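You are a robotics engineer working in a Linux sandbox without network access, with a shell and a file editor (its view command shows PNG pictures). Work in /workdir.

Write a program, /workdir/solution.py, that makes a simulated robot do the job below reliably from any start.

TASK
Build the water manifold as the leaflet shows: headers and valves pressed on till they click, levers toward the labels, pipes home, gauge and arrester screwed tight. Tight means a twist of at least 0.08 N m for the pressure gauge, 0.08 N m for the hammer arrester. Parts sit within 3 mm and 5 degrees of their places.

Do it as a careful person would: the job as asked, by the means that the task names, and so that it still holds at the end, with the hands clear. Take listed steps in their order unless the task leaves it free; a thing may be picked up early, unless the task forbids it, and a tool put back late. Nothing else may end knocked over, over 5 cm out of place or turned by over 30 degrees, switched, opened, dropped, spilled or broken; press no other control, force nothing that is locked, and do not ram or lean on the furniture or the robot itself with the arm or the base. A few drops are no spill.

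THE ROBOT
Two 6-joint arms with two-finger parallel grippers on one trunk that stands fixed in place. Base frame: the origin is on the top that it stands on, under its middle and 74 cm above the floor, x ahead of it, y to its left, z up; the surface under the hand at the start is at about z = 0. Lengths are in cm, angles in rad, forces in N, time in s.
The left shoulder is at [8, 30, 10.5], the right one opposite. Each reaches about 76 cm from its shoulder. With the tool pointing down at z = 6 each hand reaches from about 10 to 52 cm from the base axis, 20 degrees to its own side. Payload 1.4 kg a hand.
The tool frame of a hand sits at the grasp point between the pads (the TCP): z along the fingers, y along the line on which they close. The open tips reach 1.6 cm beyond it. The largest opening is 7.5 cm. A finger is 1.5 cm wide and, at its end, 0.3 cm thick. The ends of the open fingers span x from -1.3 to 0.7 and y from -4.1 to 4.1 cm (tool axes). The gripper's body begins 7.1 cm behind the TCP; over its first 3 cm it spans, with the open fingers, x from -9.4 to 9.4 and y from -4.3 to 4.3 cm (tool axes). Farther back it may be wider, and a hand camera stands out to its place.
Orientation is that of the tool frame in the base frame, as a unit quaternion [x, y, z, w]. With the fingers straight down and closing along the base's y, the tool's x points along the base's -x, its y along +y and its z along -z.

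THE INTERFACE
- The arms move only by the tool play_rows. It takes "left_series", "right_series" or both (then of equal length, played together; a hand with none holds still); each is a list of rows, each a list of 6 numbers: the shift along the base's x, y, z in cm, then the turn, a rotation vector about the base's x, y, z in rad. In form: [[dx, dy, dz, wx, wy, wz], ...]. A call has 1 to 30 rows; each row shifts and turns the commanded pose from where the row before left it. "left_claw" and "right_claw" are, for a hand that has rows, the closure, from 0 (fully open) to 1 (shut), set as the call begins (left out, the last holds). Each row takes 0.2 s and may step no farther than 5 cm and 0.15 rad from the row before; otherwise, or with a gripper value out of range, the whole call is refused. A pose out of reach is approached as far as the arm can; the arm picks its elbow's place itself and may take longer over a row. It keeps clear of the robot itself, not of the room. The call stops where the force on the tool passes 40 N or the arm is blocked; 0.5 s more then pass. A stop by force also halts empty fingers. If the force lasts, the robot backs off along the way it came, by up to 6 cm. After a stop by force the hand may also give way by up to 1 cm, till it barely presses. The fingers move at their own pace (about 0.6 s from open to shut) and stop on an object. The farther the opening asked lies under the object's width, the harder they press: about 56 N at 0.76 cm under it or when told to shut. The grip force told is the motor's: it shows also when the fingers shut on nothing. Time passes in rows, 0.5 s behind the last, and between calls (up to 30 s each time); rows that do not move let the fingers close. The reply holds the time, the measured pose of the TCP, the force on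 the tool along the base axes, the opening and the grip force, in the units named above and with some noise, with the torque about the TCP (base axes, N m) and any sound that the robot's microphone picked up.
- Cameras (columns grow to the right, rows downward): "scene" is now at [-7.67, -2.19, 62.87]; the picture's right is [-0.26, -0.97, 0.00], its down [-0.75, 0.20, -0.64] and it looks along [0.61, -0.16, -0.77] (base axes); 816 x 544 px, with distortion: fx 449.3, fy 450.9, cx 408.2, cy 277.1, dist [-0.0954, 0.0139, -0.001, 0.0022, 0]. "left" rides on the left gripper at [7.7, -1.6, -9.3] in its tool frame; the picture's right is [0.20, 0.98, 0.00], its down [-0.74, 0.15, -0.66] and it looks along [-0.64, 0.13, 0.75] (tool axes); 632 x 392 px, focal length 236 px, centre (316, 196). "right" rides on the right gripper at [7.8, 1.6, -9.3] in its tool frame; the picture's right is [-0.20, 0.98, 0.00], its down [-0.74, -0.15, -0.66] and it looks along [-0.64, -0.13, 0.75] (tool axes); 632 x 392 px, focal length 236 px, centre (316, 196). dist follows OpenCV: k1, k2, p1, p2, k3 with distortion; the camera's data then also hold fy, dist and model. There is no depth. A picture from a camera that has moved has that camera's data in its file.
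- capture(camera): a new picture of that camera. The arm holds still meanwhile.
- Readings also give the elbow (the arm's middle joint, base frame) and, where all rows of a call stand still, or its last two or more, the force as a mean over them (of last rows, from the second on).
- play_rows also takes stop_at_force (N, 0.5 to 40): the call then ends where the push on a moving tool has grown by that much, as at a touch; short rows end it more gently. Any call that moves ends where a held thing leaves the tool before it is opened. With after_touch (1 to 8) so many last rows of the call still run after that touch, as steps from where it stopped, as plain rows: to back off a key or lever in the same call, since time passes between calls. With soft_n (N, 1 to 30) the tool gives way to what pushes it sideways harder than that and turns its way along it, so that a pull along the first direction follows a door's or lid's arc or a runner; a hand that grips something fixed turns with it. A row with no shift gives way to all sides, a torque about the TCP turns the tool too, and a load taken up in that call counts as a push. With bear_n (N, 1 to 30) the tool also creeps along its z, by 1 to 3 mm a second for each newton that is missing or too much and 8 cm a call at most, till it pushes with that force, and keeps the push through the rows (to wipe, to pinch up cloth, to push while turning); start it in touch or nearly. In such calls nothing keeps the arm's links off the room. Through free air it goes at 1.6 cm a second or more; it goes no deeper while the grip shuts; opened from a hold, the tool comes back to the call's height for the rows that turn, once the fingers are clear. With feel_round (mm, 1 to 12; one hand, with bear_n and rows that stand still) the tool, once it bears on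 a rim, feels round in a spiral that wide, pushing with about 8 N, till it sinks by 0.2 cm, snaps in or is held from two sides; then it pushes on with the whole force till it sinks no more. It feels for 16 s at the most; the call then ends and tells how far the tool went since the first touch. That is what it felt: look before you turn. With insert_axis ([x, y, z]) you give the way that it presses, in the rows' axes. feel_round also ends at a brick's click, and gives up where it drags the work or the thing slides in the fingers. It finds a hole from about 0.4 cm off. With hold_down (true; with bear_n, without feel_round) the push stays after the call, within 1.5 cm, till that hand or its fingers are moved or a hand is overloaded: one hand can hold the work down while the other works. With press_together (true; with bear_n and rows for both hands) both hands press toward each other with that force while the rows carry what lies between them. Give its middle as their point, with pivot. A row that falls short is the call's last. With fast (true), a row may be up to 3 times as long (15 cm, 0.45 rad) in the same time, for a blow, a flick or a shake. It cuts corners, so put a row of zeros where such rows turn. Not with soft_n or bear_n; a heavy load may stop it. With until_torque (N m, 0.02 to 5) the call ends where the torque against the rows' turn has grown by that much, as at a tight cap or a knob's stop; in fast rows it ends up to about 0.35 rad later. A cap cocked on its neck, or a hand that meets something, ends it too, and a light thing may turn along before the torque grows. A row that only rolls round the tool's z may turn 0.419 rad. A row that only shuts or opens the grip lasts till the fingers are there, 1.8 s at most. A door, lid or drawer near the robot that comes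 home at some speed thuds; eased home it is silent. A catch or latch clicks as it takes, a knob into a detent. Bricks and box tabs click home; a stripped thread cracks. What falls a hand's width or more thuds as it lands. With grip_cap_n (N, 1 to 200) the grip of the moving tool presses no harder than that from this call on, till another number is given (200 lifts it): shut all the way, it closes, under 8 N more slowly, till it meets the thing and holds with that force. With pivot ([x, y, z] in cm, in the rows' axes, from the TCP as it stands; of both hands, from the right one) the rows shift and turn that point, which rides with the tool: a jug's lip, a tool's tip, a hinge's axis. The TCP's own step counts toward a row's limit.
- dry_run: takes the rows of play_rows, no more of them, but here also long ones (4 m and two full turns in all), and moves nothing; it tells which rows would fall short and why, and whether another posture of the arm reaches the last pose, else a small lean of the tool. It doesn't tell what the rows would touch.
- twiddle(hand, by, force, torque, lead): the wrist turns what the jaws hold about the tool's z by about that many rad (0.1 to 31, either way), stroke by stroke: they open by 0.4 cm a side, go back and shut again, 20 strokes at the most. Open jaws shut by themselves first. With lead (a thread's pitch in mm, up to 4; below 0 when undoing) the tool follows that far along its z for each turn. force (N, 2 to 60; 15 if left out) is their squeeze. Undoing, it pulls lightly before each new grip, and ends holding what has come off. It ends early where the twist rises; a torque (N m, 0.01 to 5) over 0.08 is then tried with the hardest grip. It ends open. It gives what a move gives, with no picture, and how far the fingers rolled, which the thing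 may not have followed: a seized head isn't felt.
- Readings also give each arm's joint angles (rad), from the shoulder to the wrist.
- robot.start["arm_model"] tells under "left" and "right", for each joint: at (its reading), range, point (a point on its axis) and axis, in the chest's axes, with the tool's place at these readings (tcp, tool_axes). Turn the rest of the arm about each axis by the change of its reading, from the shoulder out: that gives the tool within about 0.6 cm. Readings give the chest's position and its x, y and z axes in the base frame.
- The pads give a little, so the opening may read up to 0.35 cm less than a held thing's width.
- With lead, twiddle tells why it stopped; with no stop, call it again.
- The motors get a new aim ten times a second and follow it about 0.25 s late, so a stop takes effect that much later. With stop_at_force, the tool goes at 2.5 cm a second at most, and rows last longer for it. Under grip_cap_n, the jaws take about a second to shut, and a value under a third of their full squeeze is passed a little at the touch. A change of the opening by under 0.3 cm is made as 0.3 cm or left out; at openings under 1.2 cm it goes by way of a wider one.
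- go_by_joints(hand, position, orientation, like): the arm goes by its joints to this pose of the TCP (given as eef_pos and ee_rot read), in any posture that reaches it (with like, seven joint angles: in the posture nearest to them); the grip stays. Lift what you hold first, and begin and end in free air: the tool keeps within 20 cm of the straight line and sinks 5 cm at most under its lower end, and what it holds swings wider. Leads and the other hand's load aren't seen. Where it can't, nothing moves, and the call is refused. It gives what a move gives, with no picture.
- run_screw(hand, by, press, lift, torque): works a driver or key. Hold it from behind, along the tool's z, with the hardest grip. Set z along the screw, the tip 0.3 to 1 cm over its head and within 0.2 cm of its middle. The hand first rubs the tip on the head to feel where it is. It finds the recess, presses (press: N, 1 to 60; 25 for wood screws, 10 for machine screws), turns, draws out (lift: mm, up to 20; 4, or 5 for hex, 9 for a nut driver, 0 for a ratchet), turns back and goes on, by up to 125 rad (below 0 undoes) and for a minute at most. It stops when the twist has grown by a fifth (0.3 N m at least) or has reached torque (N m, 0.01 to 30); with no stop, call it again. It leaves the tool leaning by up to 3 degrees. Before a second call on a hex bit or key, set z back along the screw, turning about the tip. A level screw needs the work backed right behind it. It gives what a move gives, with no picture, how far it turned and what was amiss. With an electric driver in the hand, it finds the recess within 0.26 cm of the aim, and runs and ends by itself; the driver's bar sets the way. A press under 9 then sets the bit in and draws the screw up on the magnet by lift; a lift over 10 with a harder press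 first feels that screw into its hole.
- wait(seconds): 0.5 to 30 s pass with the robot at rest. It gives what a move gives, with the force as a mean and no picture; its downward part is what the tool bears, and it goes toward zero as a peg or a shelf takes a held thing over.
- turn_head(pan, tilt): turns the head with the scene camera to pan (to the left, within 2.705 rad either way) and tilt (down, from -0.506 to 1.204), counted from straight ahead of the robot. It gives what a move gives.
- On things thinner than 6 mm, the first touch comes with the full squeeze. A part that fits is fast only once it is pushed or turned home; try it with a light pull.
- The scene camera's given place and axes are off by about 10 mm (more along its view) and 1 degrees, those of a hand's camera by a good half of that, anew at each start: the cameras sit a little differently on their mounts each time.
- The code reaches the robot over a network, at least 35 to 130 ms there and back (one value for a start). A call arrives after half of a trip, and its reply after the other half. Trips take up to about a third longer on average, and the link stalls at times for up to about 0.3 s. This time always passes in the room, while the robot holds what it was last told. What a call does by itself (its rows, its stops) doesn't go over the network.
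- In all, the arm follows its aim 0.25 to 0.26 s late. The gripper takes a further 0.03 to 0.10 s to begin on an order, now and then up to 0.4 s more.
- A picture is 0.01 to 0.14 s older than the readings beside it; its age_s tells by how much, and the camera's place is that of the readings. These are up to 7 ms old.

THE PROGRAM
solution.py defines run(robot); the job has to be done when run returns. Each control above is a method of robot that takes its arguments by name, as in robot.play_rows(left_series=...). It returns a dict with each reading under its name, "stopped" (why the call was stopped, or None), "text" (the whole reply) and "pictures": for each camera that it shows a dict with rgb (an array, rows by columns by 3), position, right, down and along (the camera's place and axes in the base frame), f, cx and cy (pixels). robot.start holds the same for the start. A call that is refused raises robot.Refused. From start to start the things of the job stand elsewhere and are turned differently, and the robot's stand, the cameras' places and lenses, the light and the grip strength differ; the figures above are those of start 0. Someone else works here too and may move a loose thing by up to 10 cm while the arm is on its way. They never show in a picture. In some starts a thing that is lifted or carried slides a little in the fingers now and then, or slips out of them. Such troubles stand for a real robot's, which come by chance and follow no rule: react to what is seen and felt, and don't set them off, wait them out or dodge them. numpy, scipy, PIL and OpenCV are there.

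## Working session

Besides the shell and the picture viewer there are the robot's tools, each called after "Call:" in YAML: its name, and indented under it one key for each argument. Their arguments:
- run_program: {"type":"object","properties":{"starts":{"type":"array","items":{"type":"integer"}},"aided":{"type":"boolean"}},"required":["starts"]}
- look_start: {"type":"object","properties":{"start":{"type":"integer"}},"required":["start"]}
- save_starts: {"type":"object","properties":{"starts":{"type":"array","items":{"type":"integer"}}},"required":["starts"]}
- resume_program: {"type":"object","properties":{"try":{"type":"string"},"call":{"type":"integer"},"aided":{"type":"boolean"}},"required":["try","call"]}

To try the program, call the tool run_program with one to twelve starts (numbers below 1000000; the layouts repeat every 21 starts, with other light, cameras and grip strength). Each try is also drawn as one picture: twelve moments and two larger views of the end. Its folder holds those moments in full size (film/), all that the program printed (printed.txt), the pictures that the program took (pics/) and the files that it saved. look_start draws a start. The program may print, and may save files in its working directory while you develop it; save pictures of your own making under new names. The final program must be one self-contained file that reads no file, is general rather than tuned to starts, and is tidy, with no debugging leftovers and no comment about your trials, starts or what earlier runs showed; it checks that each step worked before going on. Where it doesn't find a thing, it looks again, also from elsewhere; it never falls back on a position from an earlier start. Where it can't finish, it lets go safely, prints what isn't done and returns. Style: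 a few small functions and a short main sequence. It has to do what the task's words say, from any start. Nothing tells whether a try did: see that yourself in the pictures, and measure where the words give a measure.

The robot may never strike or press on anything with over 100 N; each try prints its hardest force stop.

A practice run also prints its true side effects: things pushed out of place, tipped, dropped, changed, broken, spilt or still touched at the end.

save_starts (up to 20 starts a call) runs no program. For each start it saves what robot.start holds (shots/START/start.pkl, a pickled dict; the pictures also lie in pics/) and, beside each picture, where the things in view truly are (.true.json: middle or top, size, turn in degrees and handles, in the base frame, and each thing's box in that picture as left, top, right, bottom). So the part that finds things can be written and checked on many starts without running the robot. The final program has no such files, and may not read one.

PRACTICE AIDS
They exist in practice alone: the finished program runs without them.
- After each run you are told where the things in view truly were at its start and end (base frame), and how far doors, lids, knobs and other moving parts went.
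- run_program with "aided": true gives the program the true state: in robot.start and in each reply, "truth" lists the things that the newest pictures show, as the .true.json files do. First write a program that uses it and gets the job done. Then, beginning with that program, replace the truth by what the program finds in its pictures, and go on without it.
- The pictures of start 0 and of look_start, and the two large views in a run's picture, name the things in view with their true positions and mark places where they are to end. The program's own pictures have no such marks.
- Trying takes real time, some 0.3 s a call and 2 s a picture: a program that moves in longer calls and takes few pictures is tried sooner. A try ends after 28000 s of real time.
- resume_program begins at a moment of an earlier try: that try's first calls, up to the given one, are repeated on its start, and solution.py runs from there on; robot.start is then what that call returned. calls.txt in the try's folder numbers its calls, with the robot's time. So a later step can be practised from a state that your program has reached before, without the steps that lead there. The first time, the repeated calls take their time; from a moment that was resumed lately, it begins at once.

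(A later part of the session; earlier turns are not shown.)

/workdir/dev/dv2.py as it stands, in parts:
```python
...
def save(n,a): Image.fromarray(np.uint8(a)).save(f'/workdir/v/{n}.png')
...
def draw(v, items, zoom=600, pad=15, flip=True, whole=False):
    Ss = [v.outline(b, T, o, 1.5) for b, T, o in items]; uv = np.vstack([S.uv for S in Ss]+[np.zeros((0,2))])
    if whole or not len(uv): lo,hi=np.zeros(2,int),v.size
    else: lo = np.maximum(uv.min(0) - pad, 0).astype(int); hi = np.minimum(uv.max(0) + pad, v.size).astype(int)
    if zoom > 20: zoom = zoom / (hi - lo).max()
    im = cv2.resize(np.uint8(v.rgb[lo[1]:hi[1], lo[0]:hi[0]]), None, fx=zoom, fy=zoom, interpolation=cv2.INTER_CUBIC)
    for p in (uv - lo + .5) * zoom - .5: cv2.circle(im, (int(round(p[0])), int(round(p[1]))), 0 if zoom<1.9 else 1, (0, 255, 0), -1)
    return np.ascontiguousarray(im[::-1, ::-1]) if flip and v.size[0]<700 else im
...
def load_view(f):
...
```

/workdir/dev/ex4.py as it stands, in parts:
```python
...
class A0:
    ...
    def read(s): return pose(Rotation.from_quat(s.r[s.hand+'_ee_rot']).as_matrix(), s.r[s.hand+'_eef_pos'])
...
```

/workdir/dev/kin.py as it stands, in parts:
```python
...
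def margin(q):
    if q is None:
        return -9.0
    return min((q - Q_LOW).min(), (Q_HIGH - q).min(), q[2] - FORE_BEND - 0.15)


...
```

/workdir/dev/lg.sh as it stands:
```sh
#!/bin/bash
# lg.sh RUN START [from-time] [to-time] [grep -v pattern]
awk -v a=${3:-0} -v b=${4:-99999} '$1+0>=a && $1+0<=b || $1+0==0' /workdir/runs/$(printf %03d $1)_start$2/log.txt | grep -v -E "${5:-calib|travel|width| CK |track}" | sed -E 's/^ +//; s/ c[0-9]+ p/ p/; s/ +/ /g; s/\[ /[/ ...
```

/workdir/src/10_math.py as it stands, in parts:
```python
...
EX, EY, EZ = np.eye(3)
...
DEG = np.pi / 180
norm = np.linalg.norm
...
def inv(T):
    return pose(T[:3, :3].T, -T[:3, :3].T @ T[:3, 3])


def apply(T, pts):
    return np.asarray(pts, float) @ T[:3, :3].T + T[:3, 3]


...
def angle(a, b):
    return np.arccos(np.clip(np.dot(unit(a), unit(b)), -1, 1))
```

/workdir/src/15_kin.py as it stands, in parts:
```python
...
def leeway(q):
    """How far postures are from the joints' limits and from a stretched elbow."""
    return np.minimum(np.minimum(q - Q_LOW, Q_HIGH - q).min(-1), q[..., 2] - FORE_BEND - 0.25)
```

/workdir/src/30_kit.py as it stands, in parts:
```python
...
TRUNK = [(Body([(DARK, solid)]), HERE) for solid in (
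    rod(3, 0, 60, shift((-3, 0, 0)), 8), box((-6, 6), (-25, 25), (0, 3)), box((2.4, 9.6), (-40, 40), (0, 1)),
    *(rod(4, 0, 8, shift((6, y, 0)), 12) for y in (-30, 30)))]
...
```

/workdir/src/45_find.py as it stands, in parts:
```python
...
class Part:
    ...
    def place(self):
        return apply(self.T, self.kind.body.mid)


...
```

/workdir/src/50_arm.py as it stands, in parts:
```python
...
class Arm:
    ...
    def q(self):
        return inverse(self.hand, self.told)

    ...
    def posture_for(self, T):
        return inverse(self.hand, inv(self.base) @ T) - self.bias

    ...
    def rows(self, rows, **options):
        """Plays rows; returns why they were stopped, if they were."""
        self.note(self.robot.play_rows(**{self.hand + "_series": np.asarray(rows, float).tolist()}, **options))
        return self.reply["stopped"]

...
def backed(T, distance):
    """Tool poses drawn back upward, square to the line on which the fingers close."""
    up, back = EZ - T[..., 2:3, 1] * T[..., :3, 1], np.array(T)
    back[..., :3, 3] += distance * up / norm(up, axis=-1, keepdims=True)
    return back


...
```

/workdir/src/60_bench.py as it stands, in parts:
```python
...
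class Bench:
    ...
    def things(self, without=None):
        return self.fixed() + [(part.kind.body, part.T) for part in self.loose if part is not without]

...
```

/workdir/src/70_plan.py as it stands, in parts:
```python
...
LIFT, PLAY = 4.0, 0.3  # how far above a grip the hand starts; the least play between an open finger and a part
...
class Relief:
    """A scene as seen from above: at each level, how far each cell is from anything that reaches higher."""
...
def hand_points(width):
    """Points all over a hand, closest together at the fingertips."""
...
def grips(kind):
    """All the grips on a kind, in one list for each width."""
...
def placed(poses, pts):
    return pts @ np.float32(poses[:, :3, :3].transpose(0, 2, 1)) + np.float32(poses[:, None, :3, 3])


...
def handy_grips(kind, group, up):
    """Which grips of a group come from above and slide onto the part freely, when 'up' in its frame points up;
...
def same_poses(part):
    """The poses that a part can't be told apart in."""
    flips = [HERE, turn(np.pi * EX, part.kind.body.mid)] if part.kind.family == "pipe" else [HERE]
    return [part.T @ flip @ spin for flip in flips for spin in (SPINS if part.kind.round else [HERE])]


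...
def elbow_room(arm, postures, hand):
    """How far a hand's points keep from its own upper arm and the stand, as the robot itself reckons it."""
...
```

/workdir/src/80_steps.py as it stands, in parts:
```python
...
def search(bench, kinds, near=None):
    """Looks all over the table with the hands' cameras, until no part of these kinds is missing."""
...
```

```bash
cd /workdir/dev; cat > w5.py <<'E'
"""why a part can't be gripped: w5.py RUN s p x y"""
from dv2 import *
run,s,p=map(int,sys.argv[1:4]); xy=np.array(sys.argv[4:6],float)
L=load_view(f'/workdir/runs/{run:03d}_start{s}/view{p:03d}.pkl'); b=L.b
for A in b.arms: A.shunned=[]
part=min(b.loose,key=lambda q:norm(q.place[:2]-xy)); kind=part.kind
print(kind.name,part.place,'axis',part.T[:3,2],'x',part.T[:3,0],'in plate',apply(inv(b.plate),part.place))
relief=Relief(b.things(part)[1:]+TRUNK); rows=[]
for A in b.arms:
  for T in same_poses(part):
    for k,some in enumerate(grips(kind)):
        handy,snug=handy_grips(kind,k,tuple(T[2,:3].round(2)))
        if not len(handy): continue
        tools=T@np.array([some[i].T for i in handy]); at=A.posture_for(tools); ab=A.posture_for(backed(tools,LIFT))
        hand=hand_points(some[0].width); margin=np.clip(-0.08*hand[:,2],0,0.7)
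        room=(relief.room(placed(tools,hand)-margin[:,None]*np.float32(EZ))-margin).min(1)
        er=elbow_room(A,at,hand); ea=elbow_room(A,ab,hand); sp=np.minimum(leeway(at),leeway(ab)+.03)
        for j,i in enumerate(handy): rows.append((A.hand,some[i].middle,some[i].width,round(angle(tools[j,:3,2],-EZ)/DEG),sp[j],room[j],er[j],ea[j]))
def show(t,sel):
    print(t,len(sel))
    for r in sel[:5]: print('   ',r[0],np.round(r[1],1),r[2],'tilt',r[3],'spare %.2f room %.2f elbow %.1f above %.1f'%r[4:])
show('free',sorted([r for r in rows if r[4]>.07 and r[5]>.1],key=lambda r:-min(r[6:])))
show('elbow ok',sorted([r for r in rows if r[4]>.07 and min(r[6:])>2.5],key=lambda r:-r[5]))
show('room ok',sorted([r for r in rows if r[5]>.1 and min(r[6:])>2.5],key=lambda r:-r[4]))
save('a',draw(L.v,[(part.kind.body,part.T,L.hid)],whole=True,zoom=1.0))
E
python3 w5.py 23 9 198 18.8 -25.4
```

```text
blue lever valve [ 18.914 -25.159   1.571] axis [-0.117 -0.993 -0.026] x [-0.932  0.119 -0.342] in plate [-18.783 -14.691  -0.229]
free 93
    right [0.  0.  0.7] 2.32 tilt 31 spare 0.07 room 0.30 elbow 4.9 above 7.7
    left [-0.5  0.1  3. ] 3.42 tilt 27 spare 0.34 room 2.90 elbow 4.4 above 5.4
    right [0.  0.  0.7] 2.32 tilt 26 spare 0.26 room 2.90 elbow 4.4 above 4.4
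    left [-0.5  0.1  3. ] 3.42 tilt 36 spare 0.73 room 2.28 elbow 4.4 above 5.4
    left [-0.5  0.1  3.9] 3.42 tilt 27 spare 0.22 room 3.10 elbow 4.4 above 5.3
elbow ok 548
    left [-0.5  0.1  4.9] 3.42 tilt 36 spare 0.58 room 3.30 elbow 4.2 above 5.2
    right [-0.5  0.1  4.9] 3.42 tilt 19 spare 0.34 room 3.30 elbow 3.2 above 2.8
    right [-0.5  0.1  4.9] 3.42 tilt 27 spare 0.30 room 3.30 elbow 3.4 above 3.6
    right [-0.5  0.1  4.9] 3.42 tilt 36 spare 0.25 room 3.30 elbow 3.4 above 3.3
    right [-0.5  0.1  5.9] 3.42 tilt 27 spare 0.30 room 3.30 elbow 3.2 above 2.9
room ok 94
    left [-0.5  0.1  3. ] 3.42 tilt 36 spare 0.73 room 2.28 elbow 4.4 above 5.4
    left [-0.5  0.1  3.9] 3.42 tilt 36 spare 0.67 room 3.04 elbow 4.3 above 5.3
    left [-0.5  0.1  4.9] 3.42 tilt 36 spare 0.58 room 3.30 elbow 4.2 above 5.2
    left [-0.5  0.1  5.9] 3.42 tilt 36 spare 0.49 room 3.02 elbow 4.1 above 5.1
    right [0.  0.  0.7] 2.32 tilt 7 spare 0.45 room 2.70 elbow 3.3 above 3.3
```

View /workdir/v/a.png

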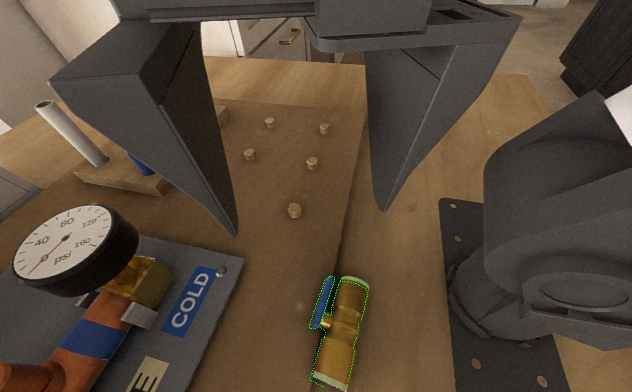

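```bash
cd /workdir/dev; grep -m3 "49.5\|49.4\|49.6" ../runs/023_start2/log.txt | grep -E "PLAN|update" | cut -c1-150; grep -m1 "PLAN red plastic pipe.*NONE" ../runs/023_start2/log.txt | cut -c1-100; p=$(grep -m1 "PLAN red plastic pipe.*NONE" ../runs/023_start2/log.txt | awk '{print substr($3,2)}'); python3 w5.py 23 2 $p 49.5 -2.8; ./lg.sh 23 2 2640 2900 'calib|width| CK |track|settle|travel' | cut -c1-150 | grep -B12 -m1 DROPPED
```

```text
2919.0 c1195 p234 PLAN red plastic pipe [47.89 -3.19  5.35] NONE cpu 2.56
red plastic pipe [47.866 -3.095  5.372] axis [-0.025  0.126  0.992] x [1.    0.001 0.025] in plate [10.406  7.369  3.572]
free 0
elbow ok 3164
    left [0.  0.  5.6] 1.6 tilt 21 spare 0.17 room -0.20 elbow 20.0 above 17.1
    left [0.  0.  5.6] 1.6 tilt 21 spare 0.17 room -0.20 elbow 20.0 above 17.1
    left [0.  0.  7.4] 1.6 tilt 61 spare 0.66 room -0.22 elbow 23.7 above 23.3
    left [0.  0.  7.4] 1.6 tilt 61 spare 0.66 room -0.22 elbow 23.7 above 23.3
    left [0.  0.  7.4] 1.6 tilt 23 spare 0.10 room -0.31 elbow 16.9 above 13.2
room ok 180
    left [0.  0.  7.4] 1.6 tilt 15 spare -0.22 room 0.32 elbow 18.1 above 16.4
    left [0.  0.  7.4] 1.6 tilt 15 spare -0.22 room 0.32 elbow 17.8 above 16.3
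    left [0.  0.  7.4] 1.6 tilt 24 spare -0.22 room 0.16 elbow 18.6 above 16.9
    left [0.  0.  7.4] 1.6 tilt 24 spare -0.22 room 0.17 elbow 18.4 above 16.7
    left [0.  0.  7.4] 1.6 tilt 24 spare -0.22 room 0.17 elbow 18.3 above 16.6
```

View /workdir/v/a.png

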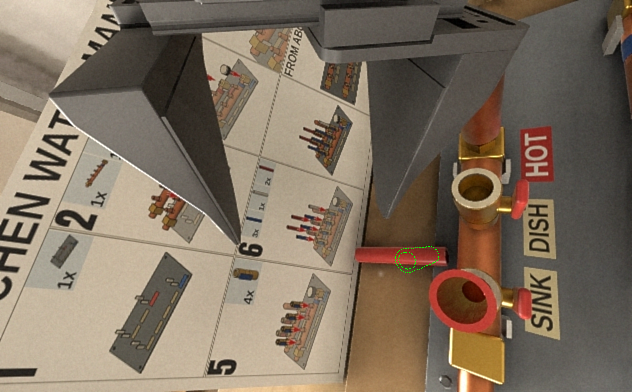

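```bash
cd /workdir/runs; python3 - <<'E'
import glob,re
for d in sorted(glob.glob('023_start*')):
    L=open(d+'/log.txt').read().split('\n'); grips=sum(' width 0 ' in l for l in L)
    tg=None; last=''; n=0
    for i,l in enumerate(L):
        w=l.split()
        if len(w)<4: continue
        if w[3]=='pre': tp=True; n+=1; tg=None
        if w[3]=='width' and w[4]=='0' and tg is None: tg=float(w[0])
        if w[3] in('PLAN',): name=w[4]+' '+w[6]
        if w[3] in('PLAN','lineup','down','press','pre','travel'): last=w[3]
        if w[3]=='DROPPED': print(d[9:],'t',w[0],name,'since grip %.0f'%(float(w[0])-tg),'after',last,l.split('DROPPED')[1], 'left-tool' if any('left the tool' in x for x in L[i-6:i]) else '')
    print('   ',d[9:],'picks',n)
E
```

```text
    1 picks 11
    11 picks 38
12 t 2237.4 blue valve since grip 4 after pre  [ 13.96 -48.6    5.7 ] left-tool
    12 picks 41
    13 picks 29
16 t 190.3 hot header since grip 10 after PLAN  [39.16 19.61 14.66] left-tool
16 t 301.1 cold header since grip 3 after pre  [37.77 12.87  9.75] left-tool
    16 picks 27
2 t 188.3 hot header since grip 3 after pre  [48.83 18.59  8.72] left-tool
2 t 488.4 hammer [40.34 since grip 2 after pre  [40.12 32.46  6.18] left-tool
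2 t 2260.3 blue valve since grip 17 after PLAN  [ 35.13 -17.04  20.13] left-tool
    2 picks 36
4 t 665.1 hammer [49.98 since grip 4 after pre  [50.46 24.38  5.97] left-tool
    4 picks 6
5 t 249.5 hot header since grip 3 after pre  [23.85 -0.38  9.35] left-tool
5 t 366.8 hot header since grip 10 after PLAN  [ 39.82 -11.51  14.8 ] left-tool
    5 picks 37
    6 picks 39
    7 picks 22
8 t 629.6 cold header since grip 3 after pre  [24.84 -8.16  9.06] left-tool
8 t 2670.0 blue valve since grip 3 after pre  [24.56 -9.28  8.26] left-tool
    8 picks 39
9 t 2340.0 blue valve since grip 4 after pre  [24.05  8.93  6.13] left-tool
    9 picks 42
```

```bash
cd /workdir/dev; ./lg.sh 23 2 2380 2930 'calib| CK |track|travel|load' | grep -E "PLAN|SETB|DONE|held|down|press|unloaded|say|seen" | awk '/DONE red plastic/{f=1} f' | cut -c1-150 | head -32
```

```text
2600.9 p195 DONE red plastic pipe true-seat [0. -0. -0.05] true [42.8, -1.2, 14.3] yaw 29.00 tilt 1 [9.8, 18.8]
2600.9 p195 PLAN blue plastic pipe [41.28 -47.63 5.41] right steps 1 h[0. 0. 5.6] w3.6/3.6 tilt 27->27 to [34. -1. 10.] up1 cost 0.6
2624.9 p197 held est-true [-0.12 -0.27 0.09] true [40.9, -47.1, 9.3] yaw -90.00 tilt 0
2624.9 p197 PLAN blue plastic pipe [41.29 -47.75 9.39] right steps 1 h[0. 0. 5.6] w3.6/3.6 tilt 27->27 to [34. -1. 10.] up1 cost 0.0
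2636.4 p198 held est-true [0.06 -0.1 -0.08] true [32.6, -1.3, 18.6] yaw -93.00 tilt 1
2641.1 p199 held est-true [0.11 -0.09 -0.06] true [32.8, -1.4, 17.2] yaw -94.00 tilt 0
2644.5 p200 held est-true [0.06 -0.08 -0.1 ] true [32.8, -1.3, 17.0] yaw -94.00 tilt 0
2647.9 p201 held est-true [0.06 0.04 -0.09] true [32.8, -1.2, 17.2] yaw -94.00 tilt 0
2656.9 p202 held est-true [0.05 -0. -0.11] true [32.8, -1.2, 15.2] yaw -94.00 tilt 1
2656.9 p202 down [0.06 -0.01 0.77] [0.46 -0.2 0.16] [2.6, 1.5, 0.4]
2660.8 p202 press 10 [-0.04 0.02 -0.24] [0.19 0.14 0.25] [0.4, -0.2, 9.3] 1.44
2662.3 p202 press 15 [-0.09 -0.08 -0.35] [0.46 0.09 0.19] [-1.1, -0.9, 14.4] 1.44
2664.0 p202 press 20 [-0.13 -0.11 -0.45] [0.49 -0.02 0.19] [-0.6, -1.6, 18.1] 1.44
2665.6 p202 press 24 [-0.25 -0.21 -0.85] [0.13 0.38 0.23] [-0.1, -0.8, 21.3] 1.44
2666.8 p203 held est-true [0.08 0.02 -0.08] true [32.8, -1.1, 14.3] yaw -95.00 tilt 0
2671.3 p204 seen [0.9, 0.9, 0.9] [-0.01 0.06 -0.15|-0.1 0.0 0.0]
2671.3 p204 DONE blue plastic pipe true-seat [0. 0.1 -0.05] true [32.8, -1.1, 14.3] yaw -95.00 tilt 0 [9.8, 18.8]
2682.9 p205 PLAN blue plastic pipe [41.35 -41.58 5.41] right steps 1 h[0. 0. 5.6] w3.6/3.3 tilt 17->18 to [34. -7. 10.] up1 cost 0.4
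2706.1 p207 held est-true [-0.11 -0.26 -0.02] true [40.9, -41.0, 9.3] yaw -89.00 tilt 0
2706.1 p207 PLAN blue plastic pipe [41.39 -41.64 9.28] right steps 1 h[0. 0. 5.6] w3.6/3.1 tilt 18->18 to [34. -7. 10.] up1 cost 0.0
2716.1 p208 held est-true [-0.05 -0.05 -0.04] true [32.7, -6.7, 18.6] yaw -79.00 tilt 0
2721.1 p209 held est-true [0.01 -0.07 0.03] true [32.8, -6.8, 17.0] yaw -80.00 tilt 1
2724.5 p210 held est-true [-0.02 -0.05 -0.14] true [32.7, -6.7, 17.0] yaw -80.00 tilt 1
2733.3 p211 held est-true [0.12 -0.02 -0.01] true [32.7, -6.7, 15.4] yaw -80.00 tilt 1
2733.3 p211 down [0.16 -0.01 1.1 ] [0.33 -0.81 0.37] [1.0, 1.6, 0.5]
2737.2 p211 press 10 [0.19 0.02 -0.12] [-0.27 0.07 0.09] [-0.6, -1.7, 6.4] 1.42
2738.8 p211 press 15 [0.16 -0.02 -0.18] [-0.44 0.26 0.08] [-0.3, 0.1, 12.7] 1.42
2740.4 p211 press 20 [0.07 -0.02 -0.24] [-0.33 0.29 0.1 ] [-0.8, -1.6, 16.8] 1.42
2742.0 p211 press 24 [0.04 -0.03 -0.31] [-0.33 0.29 0.1 ] [-1.0, -1.9, 21.5] 1.42
2743.0 p212 held est-true [-0.02 0.08 -0.36] true [32.8, -6.7, 14.3] yaw -80.00 tilt 0
2747.6 p213 seen [0.87, 0.87, 0.87] [-0.00 -0.02 -0.17|-0.0 -0.1 -0.1]
2747.6 p213 DONE blue plastic pipe true-seat [0. -0. -0.05] true [32.8, -6.7, 14.3] yaw -80.00 tilt 0 [9.8, 18.8]
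```

```bash
cd /workdir/dev; ./lg.sh 23 2 2380 2601 'calib| CK |track|travel|load' | grep -E "PLAN|SETB|DONE|held|down|press|unloaded|say|seen" | awk '/PLAN red plastic/{f=1} f' | cut -c1-150 | head -36
```

```text
2457.1 p173 PLAN red plastic pipe [48.45 -41.71 5.41] right steps 1 h[0. 0. 5.6] w2.8/3.6 tilt 36->36 to [44. -2. 10.] up1 cost 1.0
2478.5 p175 held est-true [-0.21 -0.25 0.08] true [47.8, -41.0, 9.3] yaw -89.00 tilt 1
2478.5 p175 PLAN red plastic pipe [48.19 -41.72 9.38] right steps 1 h[0. 0. 5.6] w3.6/3.6 tilt 36->36 to [44. -2. 10.] up1 cost 0.0
2489.2 p176 held est-true [0.04 -0.03 -0.08] true [42.8, -1.4, 18.6] yaw 36.00 tilt 1
2493.9 p177 held est-true [0.03 -0.15 0.03] true [42.9, -1.1, 16.9] yaw 37.00 tilt 0
2497.1 p178 held est-true [0.02 -0.13 0.02] true [42.9, -1.1, 17.0] yaw 37.00 tilt 1
2505.6 p179 held est-true [0.12 -0.15 0.07] true [42.8, -1.2, 15.4] yaw 37.00 tilt 1
2505.6 p179 down [-0.12 -0.09 1.14] [0.2 -0.2 0.19] [0.5, 0.8, 0.8]
2509.1 p179 press 10 [-0.26 -0.09 -0.16] [0.17 0.35 0.31] [0.8, 1.1, 8.8] 1.42
2510.7 p179 press 15 [-0.4 -0.17 -0.34] [0.37 0.14 0.26] [-1.0, -1.3, 12.3] 1.42
2512.3 p179 press 20 [-0.39 -0.13 -0.47] [0.77 0.02 0.25] [-1.6, -0.7, 17.4] 1.42
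2513.9 p179 press 24 [-0.56 -0.18 -0.91] [0.65 0.33 0.37] [1.4, 1.2, 20.3] 1.42
2515.3 p180 held est-true [0.19 -0.06 0.06] true [42.8, -1.2, 14.3] yaw 38.00 tilt 0
2519.5 p181 SETBACK the plate can't be made out
2519.5 p181 PLAN red plastic pipe [48.27 -47.66 5.42] right steps 1 h[0. 0. 5.6] w3.1/3.6 tilt 36->36 to [44. -2. 10.] up1 cost 0.8
2539.1 p183 held est-true [-0.13 -0.3 0.18] true [48.1, -47.2, 9.3] yaw -93.00 tilt 1
2539.1 p183 PLAN red plastic pipe [48.48 -47.98 9.48] right steps 1 h[0. 0. 5.6] w3.6/3.6 tilt 36->35 to [44. -2. 10.] up1 cost 0.0
2547.7 p184 held est-true [-0.15 0.12 0.03] true [43.6, -1.8, 19.4] yaw -96.00 tilt 3
2551.1 p184 SETBACK the plate can't be made out
2551.9 p185 held est-true [-0.03 -0.05 0.01] true [43.7, -1.7, 23.6] yaw -96.00 tilt 3
2551.9 p185 PLAN red plastic pipe [44.84 -2.17 23.61] right steps 1 h[0. 0. 5.6] w1.6/3.6 tilt 38->36 to [44. -2. 10.] up1 cost 0.0
2556.1 p186 held est-true [-0.11 0.11 -0.1 ] true [43.7, -1.5, 19.0] yaw -126.00 tilt 2
2560.8 p187 held est-true [-0.29 0.02 0.03] true [43.8, -1.3, 17.6] yaw -127.00 tilt 4
2563.8 p188 held est-true [-1.07 0.14 -0.83] true [43.7, -1.3, 17.2] yaw -127.00 tilt 5
2566.9 p189 held est-true [-1.16 -0.01 -0.91] true [43.6, -1.0, 17.6] yaw -126.00 tilt 6
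2570.0 p190 held est-true [-2.31 0.06 -0.62] true [43.6, -1.0, 17.6] yaw -126.00 tilt 6
2573.4 p191 held est-true [-2.49 -0.09 0.14] true [44.7, -1.0, 17.0] yaw -126.00 tilt 4
2576.6 p192 held est-true [-2.09 -0.1 0.06] true [44.8, -1.2, 16.7] yaw -126.00 tilt 4
2585.7 p193 held est-true [0.1 -0.2 1.23] true [42.7, -1.1, 14.3] yaw 29.00 tilt 1
2585.7 p193 down [-0.06 0.07 1.16] [0.74 -0.32 -1.26] [-0.5, -0.6, -1.3]
2589.2 p193 press 10 [-0.64 -0.53 -1.49] [-2.06 2.59 -0.1 ] [-0.6, -1.3, 5.6] 1.44
2590.8 p193 press 15 [-0.83 -0.54 -1.59] [-1.94 2.73 -0.08] [-0.8, -1.9, 12.0] 1.44
2592.4 p193 press 20 [-0.95 -0.59 -1.67] [-1.87 3.07 0.06] [2.0, 0.0, 19.0] 1.44
2594.1 p193 press 24 [-1.14 -0.7 -1.9 ] [-1.87 3.9 0.03] [-0.1, 0.2, 21.6] 1.44
2595.2 p194 held est-true [-0.63 -0.03 -1.33] true [44.6, -1.8, 12.9] yaw -126.00 tilt 3
2600.9 p195 seen [0.87, 0.89, 0.87] [0.02 -0.02 -0.12|1.1 0.1 0.5]
```

```bash
cd /workdir/runs; python3 - <<'E'
import glob,re,numpy as np,collections
R=collections.defaultdict(list)
for d in sorted(glob.glob('023_start*')):
    L=open(d+'/log.txt').read().split('\n')
    for i,l in enumerate(L):
        w=l.split()
        if len(w)<4: continue
        if w[3]=='PLAN': name=w[4] if 'header' in l else w[6] if ('valve' in l or 'pipe' in l) else w[5]
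        if w[3]=='down':
            v=[float(x) for x in re.findall(r'-?\d+\.\d*',l.split('down')[1])][:6]
            nxt=[x for x in L[i+1:i+60] if re.search(' (down|DONE|SETBACK|DROPPED) ',x)]
            ok='DONE' in nxt[0] if nxt else False
            h=v[2]
            if name in('hot','cold'): h=max(v[2]+np.radians(v[3])*y for y in (2.2,-9.8 if name=='hot' else -20.8))
            R[name,ok].append(round(h,2))
for k,v in sorted(R.items()): print(k,len(v),' '.join('%.2f'%x for x in (sorted(v) if len(v)<25 else np.percentile(v,[0,5,25,50,75,95,100]))))
E
```

```text
('arrester', False) 39 0.72 0.73 0.75 1.03 1.05 1.07 1.28
('arrester', True) 11 0.51 0.52 0.52 0.53 0.53 0.53 0.54 0.55 0.57 0.58 0.72
('cold', False) 11 1.13 1.47 1.59 1.68 1.85 2.33 2.36 2.38 2.40 2.41 2.45
('cold', True) 12 0.87 1.09 1.12 1.19 1.22 1.23 1.24 1.31 1.35 1.37 1.88 2.19
('gauge', False) 4 0.85 0.87 0.88 0.89
('gauge', True) 11 0.32 0.39 0.48 0.48 0.48 0.48 0.49 0.49 0.49 0.52 0.52
('hot', False) 10 1.10 1.21 1.35 1.39 1.48 1.50 1.63 1.69 2.32 2.45
('hot', True) 12 1.02 1.03 1.16 1.22 1.22 1.25 1.28 1.37 1.40 1.42 1.60 2.60
('pipe', False) 116 0.85 1.20 1.47 1.80 2.31 2.65 4.35
('pipe', True) 37 0.47 0.61 0.82 0.93 1.00 1.16 1.19
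('valve', False) 10 1.93 1.94 2.13 2.18 2.18 2.20 2.21 2.21 2.22 2.23
('valve', True) 54 1.29 1.32 1.39 1.43 1.47 1.52 1.56
```

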